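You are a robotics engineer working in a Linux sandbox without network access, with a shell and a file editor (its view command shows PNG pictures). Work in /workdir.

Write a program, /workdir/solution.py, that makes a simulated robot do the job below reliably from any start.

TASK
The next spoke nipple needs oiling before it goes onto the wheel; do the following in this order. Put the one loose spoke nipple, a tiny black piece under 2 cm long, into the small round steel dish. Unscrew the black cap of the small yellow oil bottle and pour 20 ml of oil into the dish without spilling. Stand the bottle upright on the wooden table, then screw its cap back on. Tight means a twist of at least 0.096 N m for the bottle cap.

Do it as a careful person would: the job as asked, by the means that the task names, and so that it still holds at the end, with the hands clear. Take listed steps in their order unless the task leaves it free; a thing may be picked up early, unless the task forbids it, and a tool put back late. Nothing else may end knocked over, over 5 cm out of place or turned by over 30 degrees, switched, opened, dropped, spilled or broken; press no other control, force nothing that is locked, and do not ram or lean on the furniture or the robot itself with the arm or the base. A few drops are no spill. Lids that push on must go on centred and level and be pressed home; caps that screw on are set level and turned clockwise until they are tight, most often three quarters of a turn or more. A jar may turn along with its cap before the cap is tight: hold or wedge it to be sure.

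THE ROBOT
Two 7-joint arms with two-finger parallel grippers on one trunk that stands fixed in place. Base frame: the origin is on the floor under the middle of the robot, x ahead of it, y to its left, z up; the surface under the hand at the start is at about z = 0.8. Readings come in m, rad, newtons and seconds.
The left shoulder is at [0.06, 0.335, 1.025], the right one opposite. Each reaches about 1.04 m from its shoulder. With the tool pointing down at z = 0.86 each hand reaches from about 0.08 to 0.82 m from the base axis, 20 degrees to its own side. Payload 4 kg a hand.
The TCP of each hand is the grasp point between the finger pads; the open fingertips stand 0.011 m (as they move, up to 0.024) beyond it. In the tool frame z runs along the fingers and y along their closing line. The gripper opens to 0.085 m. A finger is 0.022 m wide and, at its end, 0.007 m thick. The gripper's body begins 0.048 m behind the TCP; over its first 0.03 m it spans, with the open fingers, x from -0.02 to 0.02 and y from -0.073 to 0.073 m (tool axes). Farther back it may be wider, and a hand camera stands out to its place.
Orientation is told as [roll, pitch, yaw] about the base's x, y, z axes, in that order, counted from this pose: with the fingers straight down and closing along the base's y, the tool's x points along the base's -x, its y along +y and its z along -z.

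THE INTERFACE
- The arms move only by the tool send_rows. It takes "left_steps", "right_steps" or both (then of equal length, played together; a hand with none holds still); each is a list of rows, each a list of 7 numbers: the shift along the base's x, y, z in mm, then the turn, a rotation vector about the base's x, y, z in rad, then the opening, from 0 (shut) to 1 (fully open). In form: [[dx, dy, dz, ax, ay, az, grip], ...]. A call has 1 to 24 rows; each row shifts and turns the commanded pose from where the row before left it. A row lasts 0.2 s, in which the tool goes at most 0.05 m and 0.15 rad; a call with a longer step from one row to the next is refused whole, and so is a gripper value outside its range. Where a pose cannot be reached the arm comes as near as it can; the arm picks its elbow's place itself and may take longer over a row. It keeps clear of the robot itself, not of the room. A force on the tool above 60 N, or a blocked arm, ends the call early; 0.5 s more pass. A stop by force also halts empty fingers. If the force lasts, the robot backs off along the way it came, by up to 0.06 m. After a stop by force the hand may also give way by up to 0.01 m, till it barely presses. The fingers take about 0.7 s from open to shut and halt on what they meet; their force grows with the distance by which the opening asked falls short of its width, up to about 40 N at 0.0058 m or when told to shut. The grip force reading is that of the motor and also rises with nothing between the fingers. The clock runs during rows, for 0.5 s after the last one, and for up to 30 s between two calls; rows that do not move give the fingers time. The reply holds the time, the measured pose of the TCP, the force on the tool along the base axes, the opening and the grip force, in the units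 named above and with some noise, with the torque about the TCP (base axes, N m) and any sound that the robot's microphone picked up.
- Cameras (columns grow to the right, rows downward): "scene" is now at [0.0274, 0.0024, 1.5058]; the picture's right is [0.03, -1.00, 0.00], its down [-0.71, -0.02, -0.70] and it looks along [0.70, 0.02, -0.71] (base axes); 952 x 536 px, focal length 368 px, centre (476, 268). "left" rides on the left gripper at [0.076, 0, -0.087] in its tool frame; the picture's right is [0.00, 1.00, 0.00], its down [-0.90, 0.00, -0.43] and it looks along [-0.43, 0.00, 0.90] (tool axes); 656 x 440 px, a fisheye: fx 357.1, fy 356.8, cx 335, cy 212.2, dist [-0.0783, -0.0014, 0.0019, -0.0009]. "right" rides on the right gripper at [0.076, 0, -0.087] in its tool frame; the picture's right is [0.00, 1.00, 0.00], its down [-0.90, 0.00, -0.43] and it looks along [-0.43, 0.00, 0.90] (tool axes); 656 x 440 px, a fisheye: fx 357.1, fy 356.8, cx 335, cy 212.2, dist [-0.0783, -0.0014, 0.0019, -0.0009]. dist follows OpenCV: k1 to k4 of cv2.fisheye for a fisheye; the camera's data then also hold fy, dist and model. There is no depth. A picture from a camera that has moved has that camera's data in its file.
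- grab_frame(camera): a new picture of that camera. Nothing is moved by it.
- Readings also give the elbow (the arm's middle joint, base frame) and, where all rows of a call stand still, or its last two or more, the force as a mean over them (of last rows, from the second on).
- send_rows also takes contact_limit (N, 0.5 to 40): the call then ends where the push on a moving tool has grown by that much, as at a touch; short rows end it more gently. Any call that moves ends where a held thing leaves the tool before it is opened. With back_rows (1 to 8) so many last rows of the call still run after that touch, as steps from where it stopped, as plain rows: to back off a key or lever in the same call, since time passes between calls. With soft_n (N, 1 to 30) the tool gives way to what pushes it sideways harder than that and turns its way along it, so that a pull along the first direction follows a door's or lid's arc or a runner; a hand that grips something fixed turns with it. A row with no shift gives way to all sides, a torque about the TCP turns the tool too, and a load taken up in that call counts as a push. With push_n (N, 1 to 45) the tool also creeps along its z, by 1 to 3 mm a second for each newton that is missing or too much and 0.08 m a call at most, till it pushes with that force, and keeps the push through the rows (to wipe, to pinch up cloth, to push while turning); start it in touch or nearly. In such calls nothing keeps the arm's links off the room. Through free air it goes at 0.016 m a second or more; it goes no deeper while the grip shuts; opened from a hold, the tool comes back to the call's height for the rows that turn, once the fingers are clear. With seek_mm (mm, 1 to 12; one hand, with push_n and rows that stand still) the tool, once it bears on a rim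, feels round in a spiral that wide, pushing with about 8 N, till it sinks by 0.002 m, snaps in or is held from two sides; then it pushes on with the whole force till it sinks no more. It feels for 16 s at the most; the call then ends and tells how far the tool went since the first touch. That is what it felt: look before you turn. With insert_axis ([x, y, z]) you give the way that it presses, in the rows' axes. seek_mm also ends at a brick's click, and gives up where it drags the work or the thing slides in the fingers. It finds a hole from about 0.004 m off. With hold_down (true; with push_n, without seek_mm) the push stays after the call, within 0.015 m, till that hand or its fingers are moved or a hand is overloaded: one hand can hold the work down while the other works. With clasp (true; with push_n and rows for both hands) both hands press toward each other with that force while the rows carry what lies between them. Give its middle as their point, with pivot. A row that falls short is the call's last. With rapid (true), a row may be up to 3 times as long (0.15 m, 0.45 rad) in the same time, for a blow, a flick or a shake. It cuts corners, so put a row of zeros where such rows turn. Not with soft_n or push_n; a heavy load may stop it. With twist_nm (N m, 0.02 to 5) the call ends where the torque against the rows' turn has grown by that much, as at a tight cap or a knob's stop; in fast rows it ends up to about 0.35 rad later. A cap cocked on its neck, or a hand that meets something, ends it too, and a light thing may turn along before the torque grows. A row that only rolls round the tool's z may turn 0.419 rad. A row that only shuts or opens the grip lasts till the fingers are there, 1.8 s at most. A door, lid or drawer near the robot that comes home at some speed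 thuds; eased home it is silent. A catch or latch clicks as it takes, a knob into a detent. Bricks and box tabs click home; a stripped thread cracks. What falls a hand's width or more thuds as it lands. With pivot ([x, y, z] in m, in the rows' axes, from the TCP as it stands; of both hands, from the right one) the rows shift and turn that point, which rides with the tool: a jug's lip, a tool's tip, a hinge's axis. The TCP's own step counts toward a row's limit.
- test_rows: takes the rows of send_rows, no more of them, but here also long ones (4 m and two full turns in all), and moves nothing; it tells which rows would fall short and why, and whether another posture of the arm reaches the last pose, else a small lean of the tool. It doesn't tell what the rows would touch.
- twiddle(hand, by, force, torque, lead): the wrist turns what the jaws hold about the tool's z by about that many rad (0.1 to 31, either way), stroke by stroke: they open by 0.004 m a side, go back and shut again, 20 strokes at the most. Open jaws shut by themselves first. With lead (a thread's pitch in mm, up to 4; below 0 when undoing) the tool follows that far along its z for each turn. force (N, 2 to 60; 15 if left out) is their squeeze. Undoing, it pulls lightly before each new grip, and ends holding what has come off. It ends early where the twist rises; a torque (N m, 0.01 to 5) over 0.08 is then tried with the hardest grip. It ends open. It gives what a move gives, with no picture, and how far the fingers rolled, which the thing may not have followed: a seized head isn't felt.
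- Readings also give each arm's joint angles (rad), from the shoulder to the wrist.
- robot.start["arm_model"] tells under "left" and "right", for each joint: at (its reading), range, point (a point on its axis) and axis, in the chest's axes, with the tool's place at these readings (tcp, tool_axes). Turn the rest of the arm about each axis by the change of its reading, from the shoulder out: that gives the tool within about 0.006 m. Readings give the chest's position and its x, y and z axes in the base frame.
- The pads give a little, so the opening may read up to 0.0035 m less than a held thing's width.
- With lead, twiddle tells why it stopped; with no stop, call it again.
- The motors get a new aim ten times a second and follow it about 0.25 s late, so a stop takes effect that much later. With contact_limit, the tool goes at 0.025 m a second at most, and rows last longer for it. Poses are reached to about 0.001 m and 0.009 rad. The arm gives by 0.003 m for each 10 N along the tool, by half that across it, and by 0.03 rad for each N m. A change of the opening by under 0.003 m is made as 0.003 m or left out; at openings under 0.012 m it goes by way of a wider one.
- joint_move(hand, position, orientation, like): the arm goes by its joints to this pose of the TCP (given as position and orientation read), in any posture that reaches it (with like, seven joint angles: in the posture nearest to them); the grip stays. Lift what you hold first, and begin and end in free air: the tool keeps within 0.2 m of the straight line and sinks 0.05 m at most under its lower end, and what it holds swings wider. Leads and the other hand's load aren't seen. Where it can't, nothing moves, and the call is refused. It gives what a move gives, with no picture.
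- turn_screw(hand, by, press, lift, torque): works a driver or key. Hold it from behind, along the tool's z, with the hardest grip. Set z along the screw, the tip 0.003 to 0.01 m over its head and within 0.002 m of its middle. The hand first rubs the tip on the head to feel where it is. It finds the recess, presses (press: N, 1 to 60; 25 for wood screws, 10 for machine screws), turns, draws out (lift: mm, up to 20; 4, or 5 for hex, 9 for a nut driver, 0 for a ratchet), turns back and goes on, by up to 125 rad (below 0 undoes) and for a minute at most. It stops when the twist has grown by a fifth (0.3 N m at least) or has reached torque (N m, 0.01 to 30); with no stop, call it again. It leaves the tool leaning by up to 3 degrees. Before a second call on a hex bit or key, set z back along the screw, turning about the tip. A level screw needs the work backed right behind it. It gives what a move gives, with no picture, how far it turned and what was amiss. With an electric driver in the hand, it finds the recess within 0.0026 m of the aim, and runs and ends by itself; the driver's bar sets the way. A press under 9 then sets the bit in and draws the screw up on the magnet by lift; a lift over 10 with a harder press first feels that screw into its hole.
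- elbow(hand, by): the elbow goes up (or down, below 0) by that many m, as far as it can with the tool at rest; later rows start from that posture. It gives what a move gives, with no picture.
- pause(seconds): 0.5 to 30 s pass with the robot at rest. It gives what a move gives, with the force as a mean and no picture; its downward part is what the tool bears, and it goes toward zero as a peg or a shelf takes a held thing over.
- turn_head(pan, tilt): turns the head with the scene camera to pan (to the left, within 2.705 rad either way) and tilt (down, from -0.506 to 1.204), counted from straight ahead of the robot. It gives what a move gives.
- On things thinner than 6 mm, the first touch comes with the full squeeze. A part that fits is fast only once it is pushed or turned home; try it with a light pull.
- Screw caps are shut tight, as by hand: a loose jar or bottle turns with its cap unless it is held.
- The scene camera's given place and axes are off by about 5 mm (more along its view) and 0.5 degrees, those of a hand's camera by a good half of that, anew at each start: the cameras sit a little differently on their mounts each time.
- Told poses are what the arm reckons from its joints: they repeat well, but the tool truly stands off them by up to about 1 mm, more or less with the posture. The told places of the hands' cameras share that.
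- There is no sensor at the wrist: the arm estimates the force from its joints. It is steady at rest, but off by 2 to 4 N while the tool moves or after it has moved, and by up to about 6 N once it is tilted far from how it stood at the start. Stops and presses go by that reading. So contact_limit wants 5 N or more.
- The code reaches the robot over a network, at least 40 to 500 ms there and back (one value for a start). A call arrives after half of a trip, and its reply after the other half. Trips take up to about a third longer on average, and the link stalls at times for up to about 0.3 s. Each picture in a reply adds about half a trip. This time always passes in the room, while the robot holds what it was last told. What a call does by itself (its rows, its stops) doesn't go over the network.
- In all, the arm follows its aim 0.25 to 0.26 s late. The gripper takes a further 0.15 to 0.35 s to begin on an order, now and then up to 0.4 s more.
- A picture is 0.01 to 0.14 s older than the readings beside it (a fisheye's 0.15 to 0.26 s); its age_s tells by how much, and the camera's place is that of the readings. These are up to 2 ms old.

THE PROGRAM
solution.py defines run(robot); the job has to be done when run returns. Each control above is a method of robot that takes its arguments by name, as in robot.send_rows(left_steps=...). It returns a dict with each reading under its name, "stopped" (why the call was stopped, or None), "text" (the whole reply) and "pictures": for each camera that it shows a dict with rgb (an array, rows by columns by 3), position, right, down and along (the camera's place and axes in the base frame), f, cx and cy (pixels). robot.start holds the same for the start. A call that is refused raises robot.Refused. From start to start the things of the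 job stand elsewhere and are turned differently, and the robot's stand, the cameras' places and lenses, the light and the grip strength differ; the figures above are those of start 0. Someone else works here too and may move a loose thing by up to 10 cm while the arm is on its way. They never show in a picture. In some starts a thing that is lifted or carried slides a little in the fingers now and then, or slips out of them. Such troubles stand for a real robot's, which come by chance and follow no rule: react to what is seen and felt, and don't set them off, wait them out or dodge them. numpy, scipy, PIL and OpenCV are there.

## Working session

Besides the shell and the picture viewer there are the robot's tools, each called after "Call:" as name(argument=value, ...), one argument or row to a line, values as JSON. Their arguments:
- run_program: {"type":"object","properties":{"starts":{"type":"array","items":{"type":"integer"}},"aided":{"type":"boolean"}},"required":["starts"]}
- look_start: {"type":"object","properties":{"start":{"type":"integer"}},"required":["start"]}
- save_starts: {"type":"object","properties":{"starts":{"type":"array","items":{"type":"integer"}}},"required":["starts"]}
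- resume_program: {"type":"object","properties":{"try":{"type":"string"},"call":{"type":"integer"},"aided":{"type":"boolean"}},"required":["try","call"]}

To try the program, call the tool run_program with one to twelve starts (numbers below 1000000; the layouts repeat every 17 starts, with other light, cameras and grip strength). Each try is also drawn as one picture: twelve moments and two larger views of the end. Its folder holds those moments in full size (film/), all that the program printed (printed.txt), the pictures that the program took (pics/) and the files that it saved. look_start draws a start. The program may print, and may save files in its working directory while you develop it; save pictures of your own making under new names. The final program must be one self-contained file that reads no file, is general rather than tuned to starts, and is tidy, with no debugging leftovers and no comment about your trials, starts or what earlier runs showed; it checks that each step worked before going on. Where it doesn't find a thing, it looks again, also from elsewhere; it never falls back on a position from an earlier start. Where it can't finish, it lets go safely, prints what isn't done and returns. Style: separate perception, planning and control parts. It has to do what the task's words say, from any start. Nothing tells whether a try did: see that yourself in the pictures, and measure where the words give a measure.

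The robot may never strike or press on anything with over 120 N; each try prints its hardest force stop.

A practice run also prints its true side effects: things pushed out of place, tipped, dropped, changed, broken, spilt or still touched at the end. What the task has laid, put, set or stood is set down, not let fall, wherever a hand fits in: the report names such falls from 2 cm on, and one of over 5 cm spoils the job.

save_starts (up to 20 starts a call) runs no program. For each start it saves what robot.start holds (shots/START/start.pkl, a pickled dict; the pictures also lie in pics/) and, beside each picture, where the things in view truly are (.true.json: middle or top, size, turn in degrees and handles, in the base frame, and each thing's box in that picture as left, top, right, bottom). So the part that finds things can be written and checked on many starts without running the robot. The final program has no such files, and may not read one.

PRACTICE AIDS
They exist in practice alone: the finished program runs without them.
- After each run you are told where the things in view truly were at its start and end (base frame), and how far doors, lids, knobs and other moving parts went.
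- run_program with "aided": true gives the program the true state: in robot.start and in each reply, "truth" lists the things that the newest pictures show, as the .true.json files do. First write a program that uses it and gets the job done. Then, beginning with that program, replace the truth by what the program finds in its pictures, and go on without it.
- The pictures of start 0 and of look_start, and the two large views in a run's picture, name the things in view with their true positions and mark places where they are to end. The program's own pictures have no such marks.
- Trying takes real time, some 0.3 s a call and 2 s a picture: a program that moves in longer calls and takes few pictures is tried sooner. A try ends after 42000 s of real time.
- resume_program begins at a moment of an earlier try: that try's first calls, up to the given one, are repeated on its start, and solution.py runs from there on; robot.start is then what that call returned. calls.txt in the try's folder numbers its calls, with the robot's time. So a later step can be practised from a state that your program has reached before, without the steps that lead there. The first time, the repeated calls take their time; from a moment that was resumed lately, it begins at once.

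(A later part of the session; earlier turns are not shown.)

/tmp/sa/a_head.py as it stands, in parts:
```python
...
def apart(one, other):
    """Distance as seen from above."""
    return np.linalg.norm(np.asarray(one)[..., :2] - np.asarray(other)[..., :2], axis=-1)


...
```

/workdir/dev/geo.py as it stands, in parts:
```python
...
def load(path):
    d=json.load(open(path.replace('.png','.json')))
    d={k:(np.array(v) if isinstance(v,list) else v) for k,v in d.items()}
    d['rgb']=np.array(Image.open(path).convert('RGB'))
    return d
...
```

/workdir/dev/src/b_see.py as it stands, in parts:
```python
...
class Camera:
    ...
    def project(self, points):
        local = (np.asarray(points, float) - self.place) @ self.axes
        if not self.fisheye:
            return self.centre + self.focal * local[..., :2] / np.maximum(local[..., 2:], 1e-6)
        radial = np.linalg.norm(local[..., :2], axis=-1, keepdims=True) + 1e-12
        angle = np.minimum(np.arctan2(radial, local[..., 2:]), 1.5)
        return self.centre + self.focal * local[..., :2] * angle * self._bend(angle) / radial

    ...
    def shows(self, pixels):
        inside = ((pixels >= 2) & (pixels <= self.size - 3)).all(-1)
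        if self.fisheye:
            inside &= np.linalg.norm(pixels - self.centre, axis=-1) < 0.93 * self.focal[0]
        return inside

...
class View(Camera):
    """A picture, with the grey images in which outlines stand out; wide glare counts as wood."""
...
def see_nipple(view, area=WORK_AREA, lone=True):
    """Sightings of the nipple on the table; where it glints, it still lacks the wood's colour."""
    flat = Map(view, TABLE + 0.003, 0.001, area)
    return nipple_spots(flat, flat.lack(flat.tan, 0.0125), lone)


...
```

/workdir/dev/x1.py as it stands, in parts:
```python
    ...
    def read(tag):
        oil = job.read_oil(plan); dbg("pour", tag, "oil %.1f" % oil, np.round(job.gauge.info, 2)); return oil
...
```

View /tmp/a.png

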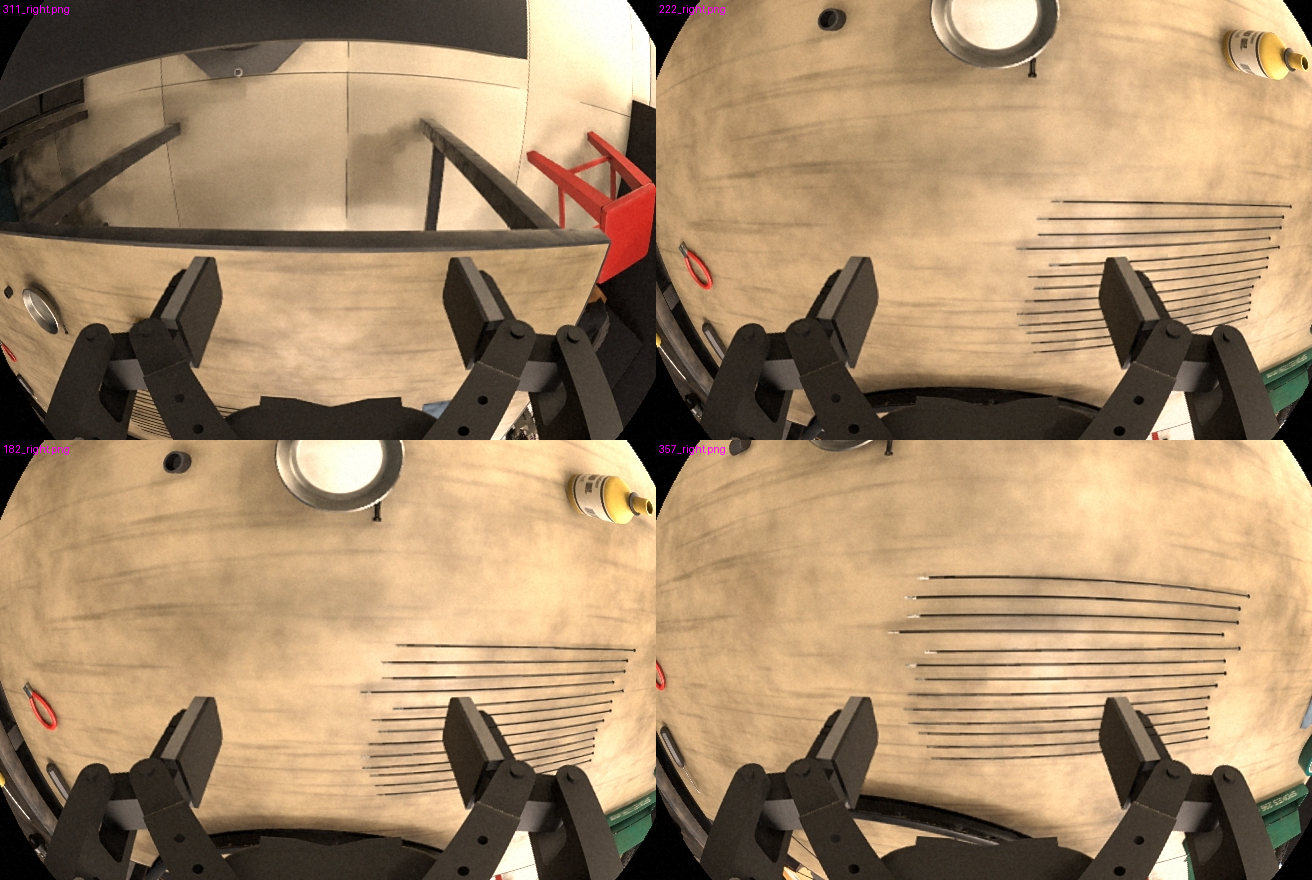

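```bash
cd /workdir; for d in runs/01[5-9]* runs/02*; do [ -f $d/log.txt ] && awk -v d=$d '/STEP/{s=$NF} /left the tool/{print d, s, $0}' $d/log.txt; done | sed -E 's/\[ *[0-9]+ +[0-9.]+\] //' | cut -c6-120; echo; cat runs/01[5-9]*/log.txt runs/02*/log.txt | grep SETBACK | sed 's/.*SETBACK//' | cut -c1-70 | sort | uniq -c | sort -rn
```

```text
016_start58 unscrew_cap send_rows left [0.4727 0.1277 0.8803] w 0.0192 q7 2.8330 stopped in row 5 (left hand): the 
016_start58 unscrew_cap SETBACK the left hand was stopped in row 5 (left hand): the held thing left the tool; the c
017_start56 put_nipple_in_dish send_rows right [ 0.4577 -0.1954  1.0529] w 0.0000 q7 2.6020 heard: thud | stopped i
017_start56 put_nipple_in_dish SETBACK the right hand was stopped in row 7 (right hand): the held thing left the to
017_start59 unscrew_cap send_rows right [ 0.481  -0.5505  1.0199] w 0.0000 q7 2.4450 stopped in row 8 (right hand):
017_start59 unscrew_cap SETBACK the right hand was stopped in row 8 (right hand): the held thing left the tool; the
019_start56 pour_oil send_rows left [0.3796 0.0022 0.8832] w 0.0090 q7 3.0630 stopped in row 9 (left hand): the hel
019_start56 pour_oil SETBACK the left hand was stopped in row 9 (left hand): the held thing left the tool; the comm
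022_start40 screw_cap_on send_rows right [ 0.4454 -0.3467  0.9504] w 0.0000 q7 2.9640 stopped in row 5 (right hand)
022_start40 screw_cap_on SETBACK the right hand was stopped in row 5 (right hand): the held thing left the tool; th
023_start53 pour_oil send_rows left [0.4803 0.1125 0.8844] w 0.0128 q7 2.8270 stopped in row 4 (left hand): the hel
023_start53 pour_oil SETBACK the left hand was stopped in row 4 (left hand): the held thing left the tool; the comm
023_start56 pour_oil send_rows left [0.3801 0.0044 0.8838] w 0.0131 q7 3.0600 stopped in row 9 (left hand): the hel
023_start56 pour_oil SETBACK the left hand was stopped in row 9 (left hand): the held thing left the tool; the comm
023_start62 unscrew_cap send_rows left [0.4568 0.2199 0.8772] w 0.0256 q7 2.8590 stopped in row 4 (left hand): the 
023_start62 unscrew_cap SETBACK the left hand was stopped in row 4 (left hand): the held thing left the tool; the c
024_start64 pour_oil send_rows left [0.3297 0.2125 0.8825] w 0.0257 q7 2.6720 stopped in row 4 (left hand): the hel
024_start64 pour_oil SETBACK the left hand was stopped in row 4 (left hand): the held thing left the tool; the comm
025_start74 pour_oil send_rows left [0.5102 0.0031 0.8818] w 0.0256 q7 2.7630 stopped in row 4 (left hand): the hel
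025_start74 pour_oil SETBACK the left hand was stopped in row 4 (left hand): the held thing left the tool; the comm
025_start77 unscrew_cap send_rows left [0.5512 0.1111 0.8816] w 0.0168 q7 2.6460 stopped in row 4 (left hand): the 
025_start77 unscrew_cap SETBACK the left hand was stopped in row 4 (left hand): the held thing left the tool; the c
026_start77 unscrew_cap send_rows left [0.5521 0.111  0.8776] w 0.0264 q7 2.6250 stopped in row 4 (left hand): the 
026_start77 unscrew_cap SETBACK the left hand was stopped in row 4 (left hand): the held thing left the tool; the c

     15  forced drop
     12  the right hand fell short of its place
      9  the bottle is nowhere to be seen
      6  the left hand was stopped in row 4 (left hand): the held thing left t
      6  the cap is nowhere to be seen
      4  the nipple is no longer where it was
      4  the cap does not stand upright
      4  the cap does not get tight
      3  the bottle is not between the fingers
      2  the left hand was stopped in row 9 (left hand): the held thing left t
      2  the dish is nowhere to be seen
      2  the cap has slid in the fingers
      1  the right hand was stopped in row 8 (right hand): the held thing left
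      1  the right hand was stopped in row 7 (right hand): the held thing left
      1  the right hand was stopped in row 5 (right hand): the held thing left
      1  the nipple is nowhere to be seen
      1  the left hand was stopped in row 5 (left hand): the held thing left t
      1  the cap is still on the bottle
      1  the cap does not go over the neck
```

```bash
cd /workdir/dev; python3 build.py dev DRY=1; cat build.py
```

```text
1624 lines
import sys,glob
src=''.join(open(f).read() for f in sorted(glob.glob('/workdir/dev/src/*.py')))
if sys.argv[1]=='final':
    src=''.join(l for l in src.splitlines(True) if '#DBG' not in l)
else:
    src+=open('/workdir/dev/dbg.py').read()+'\nDRY=0\nWEIGH=0\n'+''.join((open(a).read() if a.endswith('.py') else a)+'\n' for a in sys.argv[2:])
compile(src,'s','exec')
open('/workdir/solution.py','w').write(src)
print(len(src.splitlines()),'lines')
```

Call:
run_program(
  starts=[73,90,93,98],
  aided=true,
)

```text
start 73: the program ran to its end; ended at 217 s after 97 calls; force stops 0; side effects: none; picture: runs/028_start73/film.png
truly, at the start (base frame, m): nipple dish middle [0.407, -0.072, 0.811], turned -97.0 degrees; oil bottle middle [0.521, 0.261, 0.846], turned -54.0 degrees; lacing table top [0.69, -0.03, 0.8], turned -90.0 degrees; bottle cap middle [0.521, 0.261, 0.888], turned -54.0 degrees; spoke middle [0.598, 0.044, 0.802], turned 176.0 degrees; spoke middle [0.612, 0.034, 0.802], turned 4.0 degrees; spoke middle [0.626, 0.035, 0.802], turned 177.0 degrees; spoke middle [0.654, 0.047, 0.802], turned 5.0 degrees; spoke middle [0.639, 0.018, 0.802], turned 4.0 degrees; spoke middle [0.667, 0.029, 0.802], turned 4.0 degrees; spoke middle [0.681, 0.036, 0.802], turned 177.0 degrees; spoke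 middle [0.695, 0.028, 0.802], turned 177.0 degrees
truly, at the end (base frame, m): spoke nipple middle [0.404, -0.071, 0.81], turned -82.0 degrees; nipple dish middle [0.407, -0.072, 0.811], turned -97.0 degrees; oil bottle middle [0.449, 0.14, 0.846], turned -51.0 degrees; lacing table top [0.69, -0.03, 0.8], turned -90.0 degrees; bottle cap middle [0.449, 0.14, 0.889], turned 36.0 degrees; shop rag middle [0.675, 0.452, 0.801], its own corners [[0.571, 0.494, 0.801], [0.572, 0.494, 0.803], [0.771, 0.503, 0.802], [0.77, 0.505, 0.801]], 52% lying open; spoke key middle [0.683, -0.532, 0.804], turned 30.0 degrees; kitchen scale tare button middle [0.495, -0.724, 0.879], slid to -0.0 (shut 0.0, open 0.002)
truly, parts that move: kitchen scale tare button slides from 0 (shut) to 2 (open) mm: -0 at the start, -0 to -0 on the way, -0 at the end
Done, with about 0 ml of oil in the dish.

start 90: the program ran to its end; ended at 212 s after 95 calls; force stops 0; side effects: none; picture: runs/028_start90/film.png
truly, at the start (base frame, m): nipple dish middle [0.407, -0.072, 0.811], turned -97.0 degrees; oil bottle middle [0.521, 0.261, 0.846], turned -54.0 degrees; lacing table top [0.69, -0.03, 0.8], turned -90.0 degrees; bottle cap middle [0.521, 0.261, 0.888], turned -54.0 degrees; spoke middle [0.598, 0.044, 0.802], turned 176.0 degrees; spoke middle [0.612, 0.034, 0.802], turned 4.0 degrees; spoke middle [0.639, 0.018, 0.802], turned 4.0 degrees; spoke middle [0.626, 0.035, 0.802], turned 177.0 degrees; spoke middle [0.667, 0.029, 0.802], turned 4.0 degrees; spoke middle [0.654, 0.047, 0.802], turned 5.0 degrees; spoke middle [0.681, 0.036, 0.802], turned 177.0 degrees; spoke middle [0.695, 0.028, 0.802], turned 177.0 degrees; spoke middle [0.71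, 0.022, 0.802], turned 178.0 degrees; spoke middle [0.724, 0.024, 0.802], turned 178.0 degrees
truly, at the end (base frame, m): spoke nipple middle [0.405, -0.072, 0.81], turned -84.0 degrees; nipple dish middle [0.407, -0.072, 0.811], turned -97.0 degrees; oil bottle middle [0.451, 0.141, 0.846], turned -53.0 degrees; lacing table top [0.69, -0.03, 0.8], turned -90.0 degrees; bottle cap middle [0.451, 0.141, 0.889], turned 36.0 degrees; shop rag middle [0.675, 0.452, 0.801], its own corners [[0.571, 0.494, 0.801], [0.572, 0.494, 0.803], [0.771, 0.503, 0.802], [0.77, 0.505, 0.801]], 52% lying open; spoke key middle [0.683, -0.532, 0.804], turned 30.0 degrees; kitchen scale tare button middle [0.495, -0.724, 0.879], slid to -0.0 (shut 0.0, open 0.002)
truly, parts that move: kitchen scale tare button slides from 0 (shut) to 2 (open) mm: -0 at the start, -0 to -0 on the way, -0 at the end
Done, with about 0 ml of oil in the dish.

start 93: the program ran to its end; ended at 189 s after 85 calls; force stops 0; side effects: none; picture: runs/028_start93/film.png
truly, at the start (base frame, m): nipple dish middle [0.596, -0.093, 0.811], turned 17.0 degrees; oil bottle middle [0.343, 0.121, 0.846], turned 97.0 degrees; lacing table top [0.64, 0.07, 0.8], turned -90.0 degrees; bottle cap middle [0.343, 0.121, 0.888], turned 97.0 degrees; spoke middle [0.589, 0.118, 0.802], turned 4.0 degrees; spoke middle [0.562, 0.134, 0.802], turned 4.0 degrees; spoke middle [0.548, 0.144, 0.802], turned 176.0 degrees; spoke middle [0.576, 0.135, 0.802], turned 177.0 degrees; spoke middle [0.617, 0.129, 0.802], turned 4.0 degrees; spoke middle [0.604, 0.147, 0.802], turned 5.0 degrees; spoke middle [0.631, 0.136, 0.802], turned 177.0 degrees; spoke middle [0.645, 0.128, 0.802],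 turned 177.0 degrees; spoke middle [0.66, 0.122, 0.802], turned 178.0 degrees; spoke middle [0.674, 0.124, 0.802], turned 178.0 degrees
truly, at the end (base frame, m): spoke nipple middle [0.593, -0.093, 0.81], turned -78.0 degrees; nipple dish middle [0.596, -0.093, 0.811], turned 17.0 degrees; oil bottle middle [0.344, 0.122, 0.846], turned 95.0 degrees; lacing table top [0.64, 0.07, 0.8], turned -90.0 degrees; kitchen scale tare button middle [0.445, -0.624, 0.879], slid to -0.0 (shut 0.0, open 0.002); bottle cap middle [0.344, 0.122, 0.888], turned -170.0 degrees; spoke key middle [0.633, -0.432, 0.804], turned 30.0 degrees; shop rag middle [0.625, 0.552, 0.801], its own corners [[0.521, 0.594, 0.801], [0.522, 0.594, 0.803], [0.721, 0.603, 0.802], [0.72, 0.605, 0.801]], 52% lying open; spoke middle [0.548, 0.144, 0.802], turned 176.0 degrees; spoke middle [0.562, 0.134, 0.802], turned 4.0 degrees; spoke middle [0.576, 0.135, 0.802], turned 177.0 degrees; spoke middle [0.604, 0.147, 0.802], turned 5.0 degrees; kitchen scale middle [0.5, -0.71, 0.869], turned 180.0 degrees; spoke middle [0.589, 0.118, 0.802], turned 4.0 degrees; spoke middle [0.617, 0.129, 0.802], turned 4.0 degrees; spoke middle [0.631, 0.136, 0.802], turned 177.0 degrees
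truly, parts that move: kitchen scale tare button slides from 0 (shut) to 2 (open) mm: -0 at the start, -0 to -0 on the way, -0 at the end
Done, with about 0 ml of oil in the dish.

start 98: the program ran to its end; ended at 241 s after 93 calls; force stops 0; side effects: none; picture: runs/028_start98/film.png
truly, at the start (base frame, m): nipple dish middle [0.407, 0.104, 0.811], turned 100.0 degrees; oil bottle middle [0.366, 0.286, 0.846], turned 70.0 degrees; lacing table top [0.64, 0.07, 0.8], turned -90.0 degrees; bottle cap middle [0.366, 0.286, 0.888], turned 70.0 degrees; spoke middle [0.562, 0.134, 0.802], turned 4.0 degrees; spoke middle [0.589, 0.118, 0.802], turned 4.0 degrees; spoke middle [0.548, 0.144, 0.802], turned 176.0 degrees; spoke middle [0.576, 0.135, 0.802], turned 177.0 degrees; spoke middle [0.617, 0.129, 0.802], turned 4.0 degrees; spoke middle [0.604, 0.147, 0.802], turned 5.0 degrees; spoke middle [0.631, 0.136, 0.802], turned 177.0 degrees; spoke middle [0.645, 0.128, 0.802], turned 177.0 degrees; spoke middle [0.66, 0.122, 0.802], turned 178.0 degrees; spoke middle [0.674, 0.124, 0.802], turned 178.0 degrees; spoke middle [0.686, 0.133, 0.802], turned 178.0 degrees
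truly, at the end (base frame, m): spoke nipple middle [0.405, 0.104, 0.81], turned -85.0 degrees; nipple dish middle [0.407, 0.104, 0.811], turned 100.0 degrees; oil bottle middle [0.33, 0.209, 0.846], turned 69.0 degrees; lacing table top [0.64, 0.07, 0.8], turned -90.0 degrees; bottle cap middle [0.33, 0.209, 0.889], turned 161.0 degrees; kitchen scale tare button middle [0.445, -0.624, 0.879], slid to -0.0 (shut 0.0, open 0.002); spoke key middle [0.633, -0.432, 0.804], turned 30.0 degrees; shop rag middle [0.625, 0.552, 0.801], its own corners [[0.521, 0.594, 0.801], [0.522, 0.594, 0.803], [0.721, 0.603, 0.802], [0.72, 0.605, 0.801]], 52% lying open; spoke middle [0.548, 0.144, 0.802], turned 176.0 degrees; spoke middle [0.562, 0.134, 0.802], turned 4.0 degrees; spoke middle [0.576, 0.135, 0.802], turned 177.0 degrees; spoke middle [0.604, 0.147, 0.802], turned 5.0 degrees; kitchen scale middle [0.5, -0.71, 0.869], turned 180.0 degrees; spoke middle [0.589, 0.118, 0.802], turned 4.0 degrees; spoke middle [0.617, 0.129, 0.802], turned 4.0 degrees; spoke middle [0.631, 0.136, 0.802], turned 177.0 degrees
truly, parts that move: kitchen scale tare button slides from 0 (shut) to 2 (open) mm: -0 at the start, -0 to -0 on the way, -0 at the end
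Done, with about 0 ml of oil in the dish.
```

```bash
cd /workdir/dev; grep -h SETBACK ../runs/028*/log.txt; cp -r src src_v4; python3 build.py final; cd ..; awk 'length>120' solution.py; grep -n -i -E "dbg|truth|SAVE|WEIGH|DRY[^_]|open\(|pickle" solution.py; python3 - <<'E'
import ast,re,collections
s=open('/workdir/solution.py').read(); t=ast.parse(s)
names=[n.name for n in ast.walk(t) if isinstance(n,(ast.FunctionDef,ast.ClassDef))]
names+=[x.id for n in t.body if isinstance(n,ast.Assign) for g in n.targets for x in ast.walk(g) if isinstance(x,ast.Name)]
print('unused:',[n for n in set(names) if len(re.findall(r'\b'+n+r'\b',s))<2])
E
```

```text
1518 lines
245:            weight = found / (1 + ((offsets - slopes @ change) / width) ** 2) ** 2
246:            stiffness = slopes.T @ (slopes * weight[:, None]) + np.eye(len(now))
247:            change = np.linalg.solve(stiffness, slopes.T @ (weight * offsets) - (now - start) / spread)
587:    """Reads the oil in the dish (ml) by comparing pictures with one of the dry dish from the same side."""
798:    """How much further to tip for the missing ml; a degree gives less once the bottle's foot runs dry."""
825:        weights = np.minimum(np.minimum(np.arange(count) + 1, count - np.arange(count)) / 3, 1)
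826:        if weights.sum() >= rows:
827:            return np.outer(weights / weights.sum(), [*(1000 * shift), *twist])
unused: []
```

Call:
run_program(
  starts=[2006,2007,2008,2009,2010,2011],
)

```text
start 2006: the program ran to its end; ended at 271 s after 146 calls; force stops 0; side effects: none; picture: runs/029_start2006/film.png
truly, at the start (base frame, m): nipple dish middle [0.655, -0.176, 0.811], turned 51.0 degrees; oil bottle middle [0.553, 0.348, 0.846], turned -78.0 degrees; lacing table top [0.69, 0.02, 0.8], turned -90.0 degrees; bottle cap middle [0.553, 0.348, 0.888], turned -78.0 degrees; spoke middle [0.598, 0.094, 0.802], turned 176.0 degrees; spoke middle [0.612, 0.084, 0.802], turned 4.0 degrees; spoke middle [0.626, 0.085, 0.802], turned 177.0 degrees
truly, at the end (base frame, m): nipple dish middle [0.668, -0.239, 0.811], turned 51.0 degrees; oil bottle middle [0.479, 0.11, 0.846], turned -76.0 degrees; lacing table top [0.69, 0.02, 0.8], turned -90.0 degrees; bottle cap middle [0.479, 0.11, 0.889], turned 12.0 degrees; shop rag middle [0.675, 0.502, 0.801], its own corners [[0.571, 0.544, 0.801], [0.572, 0.544, 0.803], [0.771, 0.553, 0.802], [0.77, 0.555, 0.801]], 52% lying open; kitchen scale tare button middle [0.495, -0.674, 0.879], slid to -0.0 (shut 0.0, open 0.002); spoke key middle [0.683, -0.482, 0.804], turned 30.0 degrees
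truly, parts that move: kitchen scale tare button slides from 0 (shut) to 2 (open) mm: -0 at the start, -0 to -0 on the way, -0 at the end
Done, with about 21 ml of oil in the dish.

start 2007: the program ran to its end; ended at 338 s after 156 calls; force stops 0; side effects: none; picture: runs/029_start2007/film.png
truly, at the start (base frame, m): nipple dish middle [0.39, -0.059, 0.811], turned 72.0 degrees; oil bottle middle [0.553, 0.281, 0.846], turned -53.0 degrees; lacing table top [0.69, 0.07, 0.8], turned -90.0 degrees; bottle cap middle [0.553, 0.281, 0.888], turned -53.0 degrees; spoke middle [0.598, 0.144, 0.802], turned 176.0 degrees; spoke middle [0.612, 0.134, 0.802], turned 4.0 degrees; spoke middle [0.626, 0.135, 0.802], turned 177.0 degrees
truly, at the end (base frame, m): nipple dish middle [0.39, -0.059, 0.811], turned 72.0 degrees; oil bottle middle [0.46, 0.13, 0.846], turned -46.0 degrees; lacing table top [0.69, 0.07, 0.8], turned -90.0 degrees; bottle cap middle [0.46, 0.13, 0.888], turned 38.0 degrees; kitchen scale tare button middle [0.495, -0.624, 0.879], slid to -0.0 (shut 0.0, open 0.002); spoke key middle [0.683, -0.432, 0.804], turned 30.0 degrees; shop rag middle [0.675, 0.552, 0.801], its own corners [[0.571, 0.594, 0.801], [0.572, 0.594, 0.803], [0.771, 0.603, 0.802], [0.77, 0.605, 0.801]], 52% lying open; spoke middle [0.598, 0.144, 0.802], turned 176.0 degrees; large sprocket middle [0.28, -0.68, 0.861], turned -90.0 degrees; spoke middle [0.612, 0.134, 0.802], turned 4.0 degrees; spoke middle [0.626, 0.135, 0.802], turned 177.0 degrees
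truly, parts that move: kitchen scale tare button slides from 0 (shut) to 2 (open) mm: -0 at the start, -0 to -0 on the way, -0 at the end
Done, with about 21 ml of oil in the dish.

start 2008: the program ran to its end; ended at 276 s after 143 calls; force stops 0; side effects: none; picture: runs/029_start2008/film.png
truly, at the start (base frame, m): nipple dish middle [0.424, -0.035, 0.811], turned -44.0 degrees; oil bottle middle [0.534, 0.206, 0.846], turned -78.0 degrees; lacing table top [0.69, 0.02, 0.8], turned -90.0 degrees; bottle cap middle [0.534, 0.206, 0.888], turned -78.0 degrees; spoke middle [0.598, 0.094, 0.802], turned 176.0 degrees; spoke middle [0.612, 0.084, 0.802], turned 4.0 degrees; spoke middle [0.626, 0.085, 0.802], turned 177.0 degrees; spoke middle [0.639, 0.068, 0.802], turned 4.0 degrees; spoke middle [0.654, 0.097, 0.802], turned 5.0 degrees; spoke middle [0.667, 0.079, 0.802], turned 4.0 degrees; spoke middle [0.681, 0.086, 0.802], turned 177.0 degrees; spoke middle [0.695, 0.078, 0.802], turned 177.0 degrees; spoke middle [0.71, 0.072, 0.802], turned 178.0 degrees; spoke middle [0.724, 0.074, 0.802], turned 178.0 degrees
truly, at the end (base frame, m): nipple dish middle [0.424, -0.035, 0.811], turned -44.0 degrees; oil bottle middle [0.48, 0.109, 0.846], turned -76.0 degrees; lacing table top [0.69, 0.02, 0.8], turned -90.0 degrees; bottle cap middle [0.48, 0.109, 0.889], turned 12.0 degrees; shop rag middle [0.675, 0.502, 0.801], its own corners [[0.571, 0.544, 0.801], [0.572, 0.544, 0.803], [0.771, 0.553, 0.802], [0.77, 0.555, 0.801]], 52% lying open; kitchen scale tare button middle [0.495, -0.674, 0.879], slid to -0.0 (shut 0.0, open 0.002); spoke key middle [0.683, -0.482, 0.804], turned 30.0 degrees
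truly, parts that move: kitchen scale tare button slides from 0 (shut) to 2 (open) mm: -0 at the start, -0 to -0 on the way, -0 at the end
Done, with about 21 ml of oil in the dish.

start 2009: the program ran to its end; ended at 289 s after 138 calls; force stops 0; side effects: none; picture: runs/029_start2009/film.png
truly, at the start (base frame, m): nipple dish middle [0.324, -0.045, 0.811], turned 73.0 degrees; oil bottle middle [0.411, 0.347, 0.846], turned -133.0 degrees; lacing table top [0.64, 0.02, 0.8], turned -90.0 degrees; bottle cap middle [0.411, 0.347, 0.888], turned -133.0 degrees; spoke middle [0.562, 0.084, 0.802], turned 4.0 degrees; spoke middle [0.548, 0.094, 0.802], turned 176.0 degrees; spoke middle [0.589, 0.068, 0.802], turned 4.0 degrees; spoke middle [0.576, 0.085, 0.802], turned 177.0 degrees; spoke middle [0.617, 0.079, 0.802], turned 4.0 degrees; spoke middle [0.604, 0.097, 0.802], turned 5.0 degrees; spoke middle [0.631, 0.086, 0.802], turned 177.0 degrees; spoke middle [0.645, 0.078, 0.802], turned 177.0 degrees; spoke middle [0.66, 0.072, 0.802], turned 178.0 degrees; spoke middle [0.674, 0.074, 0.802], turned 178.0 degrees; spoke middle [0.686, 0.083, 0.802], turned 178.0 degrees; spoke middle [0.701, 0.089, 0.802], turned 5.0 degrees
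truly, at the end (base frame, m): nipple dish middle [0.324, -0.045, 0.811], turned 73.0 degrees; oil bottle middle [0.36, 0.199, 0.846], turned -133.0 degrees; lacing table top [0.64, 0.02, 0.8], turned -90.0 degrees; bottle cap middle [0.36, 0.199, 0.889], turned -42.0 degrees; shop rag middle [0.625, 0.502, 0.801], its own corners [[0.521, 0.544, 0.801], [0.522, 0.544, 0.803], [0.721, 0.553, 0.802], [0.72, 0.555, 0.801]], 52% lying open; spoke key middle [0.633, -0.482, 0.804], turned 30.0 degrees; kitchen scale tare button middle [0.445, -0.674, 0.879], slid to -0.0 (shut 0.0, open 0.002); spoke middle [0.548, 0.094, 0.802], turned 176.0 degrees
truly, parts that move: kitchen scale tare button slides from 0 (shut) to 2 (open) mm: -0 at the start, -0 to -0 on the way, -0 at the end
Done, with about 20 ml of oil in the dish.

start 2010: the program ran to its end; ended at 237 s after 224 calls; force stops 0; side effects: none; picture: runs/029_start2010/film.png
truly, at the start (base frame, m): nipple dish middle [0.514, 0.13, 0.811], turned 29.0 degrees; oil bottle middle [0.373, 0.054, 0.846], turned 134.0 degrees; lacing table top [0.69, 0.02, 0.8], turned -90.0 degrees; bottle cap middle [0.373, 0.054, 0.888], turned 134.0 degrees; spoke middle [0.598, 0.094, 0.802], turned 176.0 degrees; spoke middle [0.612, 0.084, 0.802], turned 4.0 degrees; spoke middle [0.639, 0.068, 0.802], turned 4.0 degrees; spoke middle [0.626, 0.085, 0.802], turned 177.0 degrees; spoke middle [0.667, 0.079, 0.802], turned 4.0 degrees; spoke middle [0.654, 0.097, 0.802], turned 5.0 degrees; spoke middle [0.681, 0.086, 0.802], turned 177.0 degrees; spoke middle [0.695, 0.078, 0.802], turned 177.0 degrees; spoke middle [0.71, 0.072, 0.802], turned 178.0 degrees; spoke middle [0.724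, 0.074, 0.802], turned 178.0 degrees; spoke middle [0.736, 0.082, 0.802], turned 178.0 degrees
truly, at the end (base frame, m): spoke nipple middle [0.557, -0.171, 0.803], turned -91.0 degrees; nipple dish middle [0.514, 0.13, 0.811], turned 29.0 degrees; oil bottle middle [0.373, 0.054, 0.846], turned 134.0 degrees; lacing table top [0.69, 0.02, 0.8], turned -90.0 degrees; shop rag middle [0.675, 0.502, 0.801], its own corners [[0.571, 0.544, 0.801], [0.572, 0.544, 0.803], [0.771, 0.553, 0.802], [0.77, 0.555, 0.801]], 52% lying open; kitchen scale tare button middle [0.495, -0.674, 0.879], slid to -0.0 (shut 0.0, open 0.002); spoke key middle [0.683, -0.482, 0.804], turned 30.0 degrees; bottle cap middle [0.373, 0.054, 0.888], turned 134.0 degrees
truly, parts that move: kitchen scale tare button slides from 0 (shut) to 2 (open) mm: -0 at the start, -0 to -0 on the way, -0 at the end
Setback: the nipple is nowhere to be seen.
Setback: the nipple is nowhere to be seen.
Setback: the nipple is nowhere to be seen.
Setback: the nipple is nowhere to be seen.
Setback: the nipple is nowhere to be seen.
Not done: put the nipple into the dish; unscrew the cap; pour the oil; stand the bottle on the table; screw the cap back on.

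start 2011: the program ran to its end; ended at 300 s after 143 calls; force stops 0; side effects: none; picture: runs/029_start2011/film.png
truly, at the start (base frame, m): spoke nipple middle [0.557, -0.221, 0.803], turned -91.0 degrees; nipple dish middle [0.407, -0.072, 0.811], turned -97.0 degrees; oil bottle middle [0.521, 0.261, 0.846], turned -54.0 degrees; lacing table top [0.69, -0.03, 0.8], turned -90.0 degrees; bottle cap middle [0.521, 0.261, 0.888], turned -54.0 degrees; shop rag middle [0.675, 0.452, 0.801], its own corners [[0.571, 0.494, 0.801], [0.572, 0.494, 0.803], [0.771, 0.503, 0.802], [0.77, 0.505, 0.801]], 52% lying open; spoke middle [0.598, 0.044, 0.802], turned 176.0 degrees; spoke middle [0.612, 0.034, 0.802], turned 4.0 degrees; spoke middle [0.639, 0.018, 0.802], turned 4.0 degrees; spoke middle [0.626, 0.035, 0.802], turned 177.0 degrees; spoke middle [0.667, 0.029, 0.802], turned 4.0 degrees; spoke middle [0.654, 0.047, 0.802], turned 5.0 degrees; spoke middle [0.681, 0.036, 0.802], turned 177.0 degrees; spoke middle [0.695, 0.028, 0.802], turned 177.0 degrees; spoke middle [0.71, 0.022, 0.802], turned 178.0 degrees; spoke middle [0.724, 0.024, 0.802], turned 178.0 degrees
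truly, at the end (base frame, m): nipple dish middle [0.407, -0.072, 0.811], turned -97.0 degrees; oil bottle middle [0.45, 0.139, 0.846], turned -45.0 degrees; lacing table top [0.69, -0.03, 0.8], turned -90.0 degrees; bottle cap middle [0.45, 0.139, 0.888], turned 38.0 degrees; shop rag middle [0.675, 0.452, 0.801], its own corners [[0.571, 0.494, 0.801], [0.572, 0.494, 0.803], [0.771, 0.503, 0.802], [0.77, 0.505, 0.801]], 52% lying open; spoke key middle [0.683, -0.532, 0.804], turned 30.0 degrees; kitchen scale tare button middle [0.495, -0.724, 0.879], slid to -0.0 (shut 0.0, open 0.002)
truly, parts that move: kitchen scale tare button slides from 0 (shut) to 2 (open) mm: -0 at the start, -0 to -0 on the way, -0 at the end
Done, with about 20 ml of oil in the dish.
```

```bash
cd /workdir/dev; ls ../runs/029_start2010/pics/*.png | head -24 | sed 's/.*\///' | tr '\n' ' '; cat > t_.py <<'E'
import glob,sys,os
from geo import load
exec(open('/workdir/dev/src/a_head.py').read()+open('/workdir/dev/src/b_see.py').read())
dbg=lambda *a:None
np.set_printoptions(precision=3,suppress=True,linewidth=200)
T=np.array([0.557,-0.171,0.803])
for p in sorted(glob.glob('/workdir/runs/029_start2010/pics/*.png'))[:16]:
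    v=View(load(p)); px=v.project(T)
    print(p[-13:],px.round(),v.shows(px),'d%.2f'%np.linalg.norm(v.place-T),[(s.place[:2],round(float(s.score),2)) for s in see_nipple(v)[:3]], [round(float(s.score),2) for s in see_nipple(v,lone=False) if apart(s.place,T)<0.02])
E
python3 t_.py; python3 mont.py $(ls ../runs/029_start2010/pics/*.png | head -6)
```

```text
000_left.png 000_right.png 000_scene.png 005_right.png 006_left.png 007_right.png 008_scene.png 010_right.png 012_right.png 015_right.png 017_right.png 018_scene.png 020_right.png 022_right.png 025_right.png 027_right.png 028_scene.png 030_right.png 033_right.png 035_right.png 037_right.png 038_scene.png 040_right.png 042_right.png /000_left.png [100. 228.] True d0.60 [(array([ 0.555, -0.166]), 0.94), (array([ 0.708, -0.475]), 0.14), (array([ 0.686, -0.066]), 0.11)] [0.94]
000_right.png [276. 219.] True d0.42 [(array([ 0.559, -0.17 ]), 0.97), (array([0.699, 0.168]), 0.15), (array([ 0.706, -0.352]), 0.13)] [0.98]
000_scene.png [544. 244.] True d0.89 [(array([ 0.557, -0.172]), 0.87), (array([ 0.639, -0.069]), 0.37), (array([ 0.669, -0.469]), 0.25)] [0.87]
005_right.png [335. 162.] True d0.25 [(array([ 0.557, -0.17 ]), 0.19), (array([ 0.66, -0.28]), 0.12), (array([ 0.739, -0.053]), 0.12)] [0.95]
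/006_left.png [ 25. -22.] False d0.68 [(array([0.812, 0.472]), 0.11), (array([0.61 , 0.073]), 0.05), (array([0.61 , 0.039]), 0.05)] []
007_right.png [335. 162.] True d0.25 [(array([ 0.557, -0.169]), 0.2), (array([0.797, 0.175]), 0.12), (array([0.691, 0.159]), 0.12)] [1.0]
008_scene.png [544. 244.] True d0.89 [(array([ 0.557, -0.172]), 0.86), (array([ 0.639, -0.07 ]), 0.37), (array([ 0.669, -0.469]), 0.22)] [0.86]
010_right.png [337. 163.] True d0.25 [(array([ 0.557, -0.169]), 0.2), (array([ 0.654, -0.017]), 0.13), (array([0.666, 0.002]), 0.11)] [0.98]
012_right.png [193.  60.] True d0.26 [(array([ 0.557, -0.17 ]), 0.99), (array([0.654, 0.057]), 0.18), (array([0.625, 0.041]), 0.14)] [0.99]
015_right.png [334. 163.] True d0.26 [(array([ 0.557, -0.169]), 0.2), (array([0.794, 0.08 ]), 0.12), (array([ 0.658, -0.28 ]), 0.11)] [0.99]
017_right.png [360. 229.] True d0.39 [(array([ 0.557, -0.169]), 0.2), (array([ 0.307, -0.36 ]), 0.18), (array([0.812, 0.156]), 0.12)] [0.98]
018_scene.png [544. 244.] True d0.89 [(array([ 0.557, -0.172]), 0.83), (array([ 0.639, -0.069]), 0.38), (array([ 0.67 , -0.468]), 0.26)] [0.83]
020_right.png [337. 163.] True d0.25 [(array([ 0.558, -0.17 ]), 0.2), (array([0.796, 0.17 ]), 0.12), (array([ 0.667, -0.004]), 0.11)] [1.0]
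022_right.png [191.  59.] True d0.26 [(array([ 0.557, -0.17 ]), 0.99), (array([ 0.625, -0.013]), 0.14), (array([ 0.668, -0.05 ]), 0.13)] [0.99]
025_right.png [333. 163.] True d0.26 [(array([ 0.557, -0.17 ]), 0.2), (array([0.793, 0.084]), 0.13), (array([0.625, 0.032]), 0.13)] [0.98]
027_right.png [197. 265.] True d0.45 [(array([ 0.558, -0.17 ]), 0.2), (array([ 0.255, -0.388]), 0.18), (array([0.814, 0.531]), 0.18)] [0.96]
```

View /tmp/a.png

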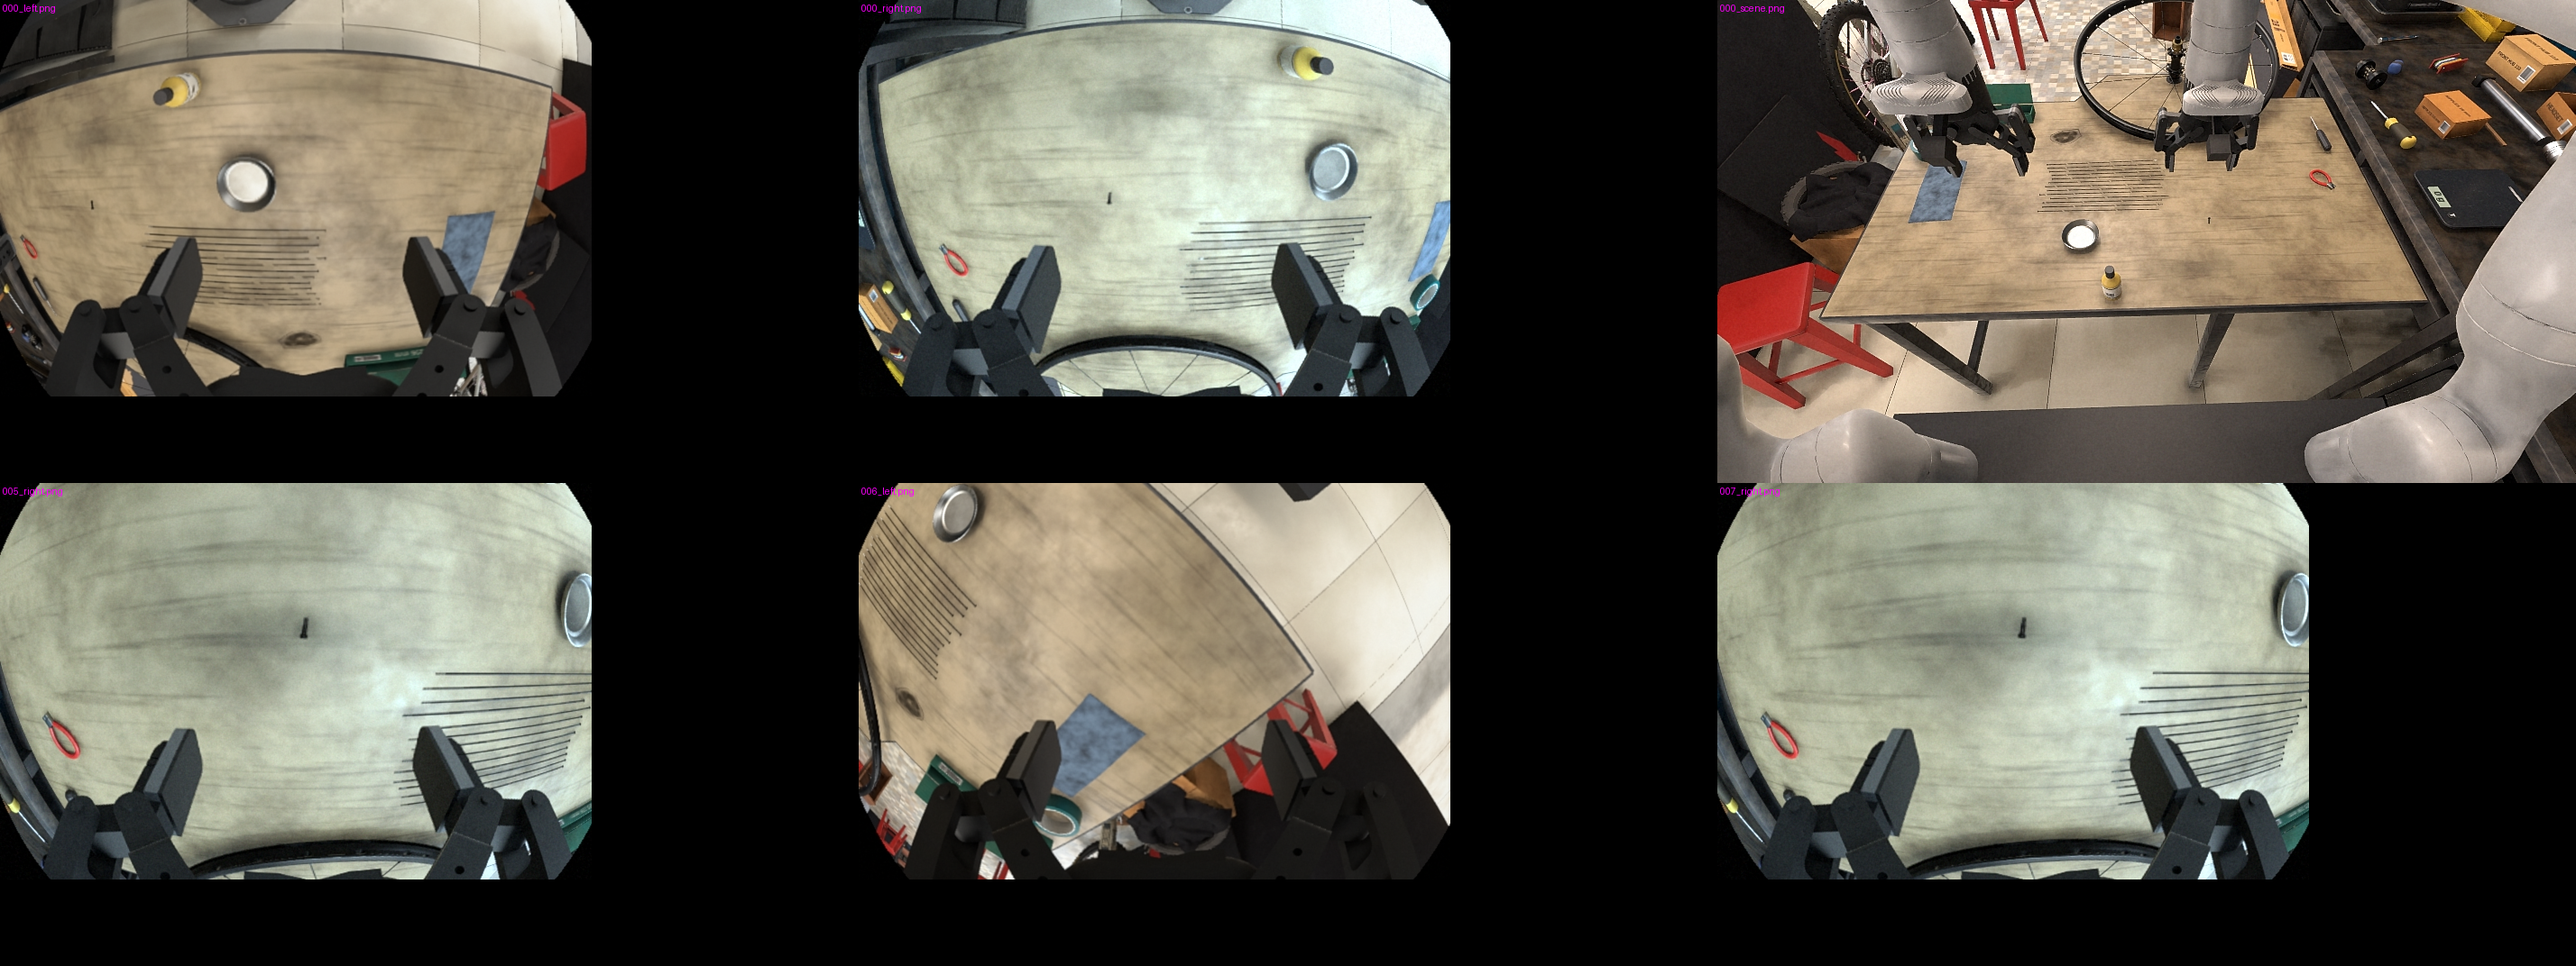

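Call:
save_starts(
  starts=[2010,3001,3002,3003,3004,3005,3006,3007,3008,3009,3010,3011,3012,3013,3014,3015,3016,3017,3018,3019],
)

```text
shots/2010: start.pkl, pics/000_scene.true.json, pics/000_right.true.json, pics/000_left.true.json
shots/3001: start.pkl, pics/000_scene.true.json, pics/000_right.true.json, pics/000_left.true.json
shots/3002: start.pkl, pics/000_scene.true.json, pics/000_right.true.json, pics/000_left.true.json
shots/3003: start.pkl, pics/000_scene.true.json, pics/000_right.true.json, pics/000_left.true.json
shots/3004: start.pkl, pics/000_scene.true.json, pics/000_right.true.json, pics/000_left.true.json
shots/3005: start.pkl, pics/000_scene.true.json, pics/000_right.true.json, pics/000_left.true.json
shots/3006: start.pkl, pics/000_scene.true.json, pics/000_right.true.json, pics/000_left.true.json
shots/3007: start.pkl, pics/000_scene.true.json, pics/000_right.true.json, pics/000_left.true.json
shots/3008: start.pkl, pics/000_scene.true.json, pics/000_right.true.json, pics/000_left.true.json
shots/3009: start.pkl, pics/000_scene.true.json, pics/000_right.true.json, pics/000_left.true.json
shots/3010: start.pkl, pics/000_scene.true.json, pics/000_right.true.json, pics/000_left.true.json
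shots/3011: start.pkl, pics/000_scene.true.json, pics/000_right.true.json, pics/000_left.true.json
shots/3012: start.pkl, pics/000_scene.true.json, pics/000_right.true.json, pics/000_left.true.json
shots/3013: start.pkl, pics/000_scene.true.json, pics/000_right.true.json, pics/000_left.true.json
shots/3014: start.pkl, pics/000_scene.true.json, pics/000_right.true.json, pics/000_left.true.json
shots/3015: start.pkl, pics/000_scene.true.json, pics/000_right.true.json, pics/000_left.true.json
shots/3016: start.pkl, pics/000_scene.true.json, pics/000_right.true.json, pics/000_left.true.json
shots/3017: start.pkl, pics/000_scene.true.json, pics/000_right.true.json, pics/000_left.true.json
shots/3018: start.pkl, pics/000_scene.true.json, pics/000_right.true.json, pics/000_left.true.json
shots/3019: start.pkl, pics/000_scene.true.json, pics/000_right.true.json, pics/000_left.true.json
```

Call:
save_starts(
  starts=[3020,3021,3022,3023,3024,3025,3026,3027,3028,3029,3030,3031,3032,3033,3034,3035,3036,3037,3038,3039],
)

```text
shots/3020: start.pkl, pics/000_scene.true.json, pics/000_right.true.json, pics/000_left.true.json
shots/3021: start.pkl, pics/000_scene.true.json, pics/000_right.true.json, pics/000_left.true.json
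shots/3022: start.pkl, pics/000_scene.true.json, pics/000_right.true.json, pics/000_left.true.json
shots/3023: start.pkl, pics/000_scene.true.json, pics/000_right.true.json, pics/000_left.true.json
shots/3024: start.pkl, pics/000_scene.true.json, pics/000_right.true.json, pics/000_left.true.json
shots/3025: start.pkl, pics/000_scene.true.json, pics/000_right.true.json, pics/000_left.true.json
shots/3026: start.pkl, pics/000_scene.true.json, pics/000_right.true.json, pics/000_left.true.json
shots/3027: start.pkl, pics/000_scene.true.json, pics/000_right.true.json, pics/000_left.true.json
shots/3028: start.pkl, pics/000_scene.true.json, pics/000_right.true.json, pics/000_left.true.json
shots/3029: start.pkl, pics/000_scene.true.json, pics/000_right.true.json, pics/000_left.true.json
shots/3030: start.pkl, pics/000_scene.true.json, pics/000_right.true.json, pics/000_left.true.json
shots/3031: start.pkl, pics/000_scene.true.json, pics/000_right.true.json, pics/000_left.true.json
shots/3032: start.pkl, pics/000_scene.true.json, pics/000_right.true.json, pics/000_left.true.json
shots/3033: start.pkl, pics/000_scene.true.json, pics/000_right.true.json, pics/000_left.true.json
shots/3034: start.pkl, pics/000_scene.true.json, pics/000_right.true.json, pics/000_left.true.json
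shots/3035: start.pkl, pics/000_scene.true.json, pics/000_right.true.json, pics/000_left.true.json
shots/3036: start.pkl, pics/000_scene.true.json, pics/000_right.true.json, pics/000_left.true.json
shots/3037: start.pkl, pics/000_scene.true.json, pics/000_right.true.json, pics/000_left.true.json
shots/3038: start.pkl, pics/000_scene.true.json, pics/000_right.true.json, pics/000_left.true.json
shots/3039: start.pkl, pics/000_scene.true.json, pics/000_right.true.json, pics/000_left.true.json
```

Call:
save_starts(
  starts=[3040,3041,3042,3043,3044,3045,3046,3047,3048,3049,3050,3051,3052,3053,3054,3055,3056,3057,3058,3059],
)

```text
shots/3040: start.pkl, pics/000_scene.true.json, pics/000_right.true.json, pics/000_left.true.json
shots/3041: start.pkl, pics/000_scene.true.json, pics/000_right.true.json, pics/000_left.true.json
shots/3042: start.pkl, pics/000_scene.true.json, pics/000_right.true.json, pics/000_left.true.json
shots/3043: start.pkl, pics/000_scene.true.json, pics/000_right.true.json, pics/000_left.true.json
shots/3044: start.pkl, pics/000_scene.true.json, pics/000_right.true.json, pics/000_left.true.json
shots/3045: start.pkl, pics/000_scene.true.json, pics/000_right.true.json, pics/000_left.true.json
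shots/3046: start.pkl, pics/000_scene.true.json, pics/000_right.true.json, pics/000_left.true.json
shots/3047: start.pkl, pics/000_scene.true.json, pics/000_right.true.json, pics/000_left.true.json
shots/3048: start.pkl, pics/000_scene.true.json, pics/000_right.true.json, pics/000_left.true.json
shots/3049: start.pkl, pics/000_scene.true.json, pics/000_right.true.json, pics/000_left.true.json
shots/3050: start.pkl, pics/000_scene.true.json, pics/000_right.true.json, pics/000_left.true.json
shots/3051: start.pkl, pics/000_scene.true.json, pics/000_right.true.json, pics/000_left.true.json
shots/3052: start.pkl, pics/000_scene.true.json, pics/000_right.true.json, pics/000_left.true.json
shots/3053: start.pkl, pics/000_scene.true.json, pics/000_right.true.json, pics/000_left.true.json
shots/3054: start.pkl, pics/000_scene.true.json, pics/000_right.true.json, pics/000_left.true.json
shots/3055: start.pkl, pics/000_scene.true.json, pics/000_right.true.json, pics/000_left.true.json
shots/3056: start.pkl, pics/000_scene.true.json, pics/000_right.true.json, pics/000_left.true.json
shots/3057: start.pkl, pics/000_scene.true.json, pics/000_right.true.json, pics/000_left.true.json
shots/3058: start.pkl, pics/000_scene.true.json, pics/000_right.true.json, pics/000_left.true.json
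shots/3059: start.pkl, pics/000_scene.true.json, pics/000_right.true.json, pics/000_left.true.json
```

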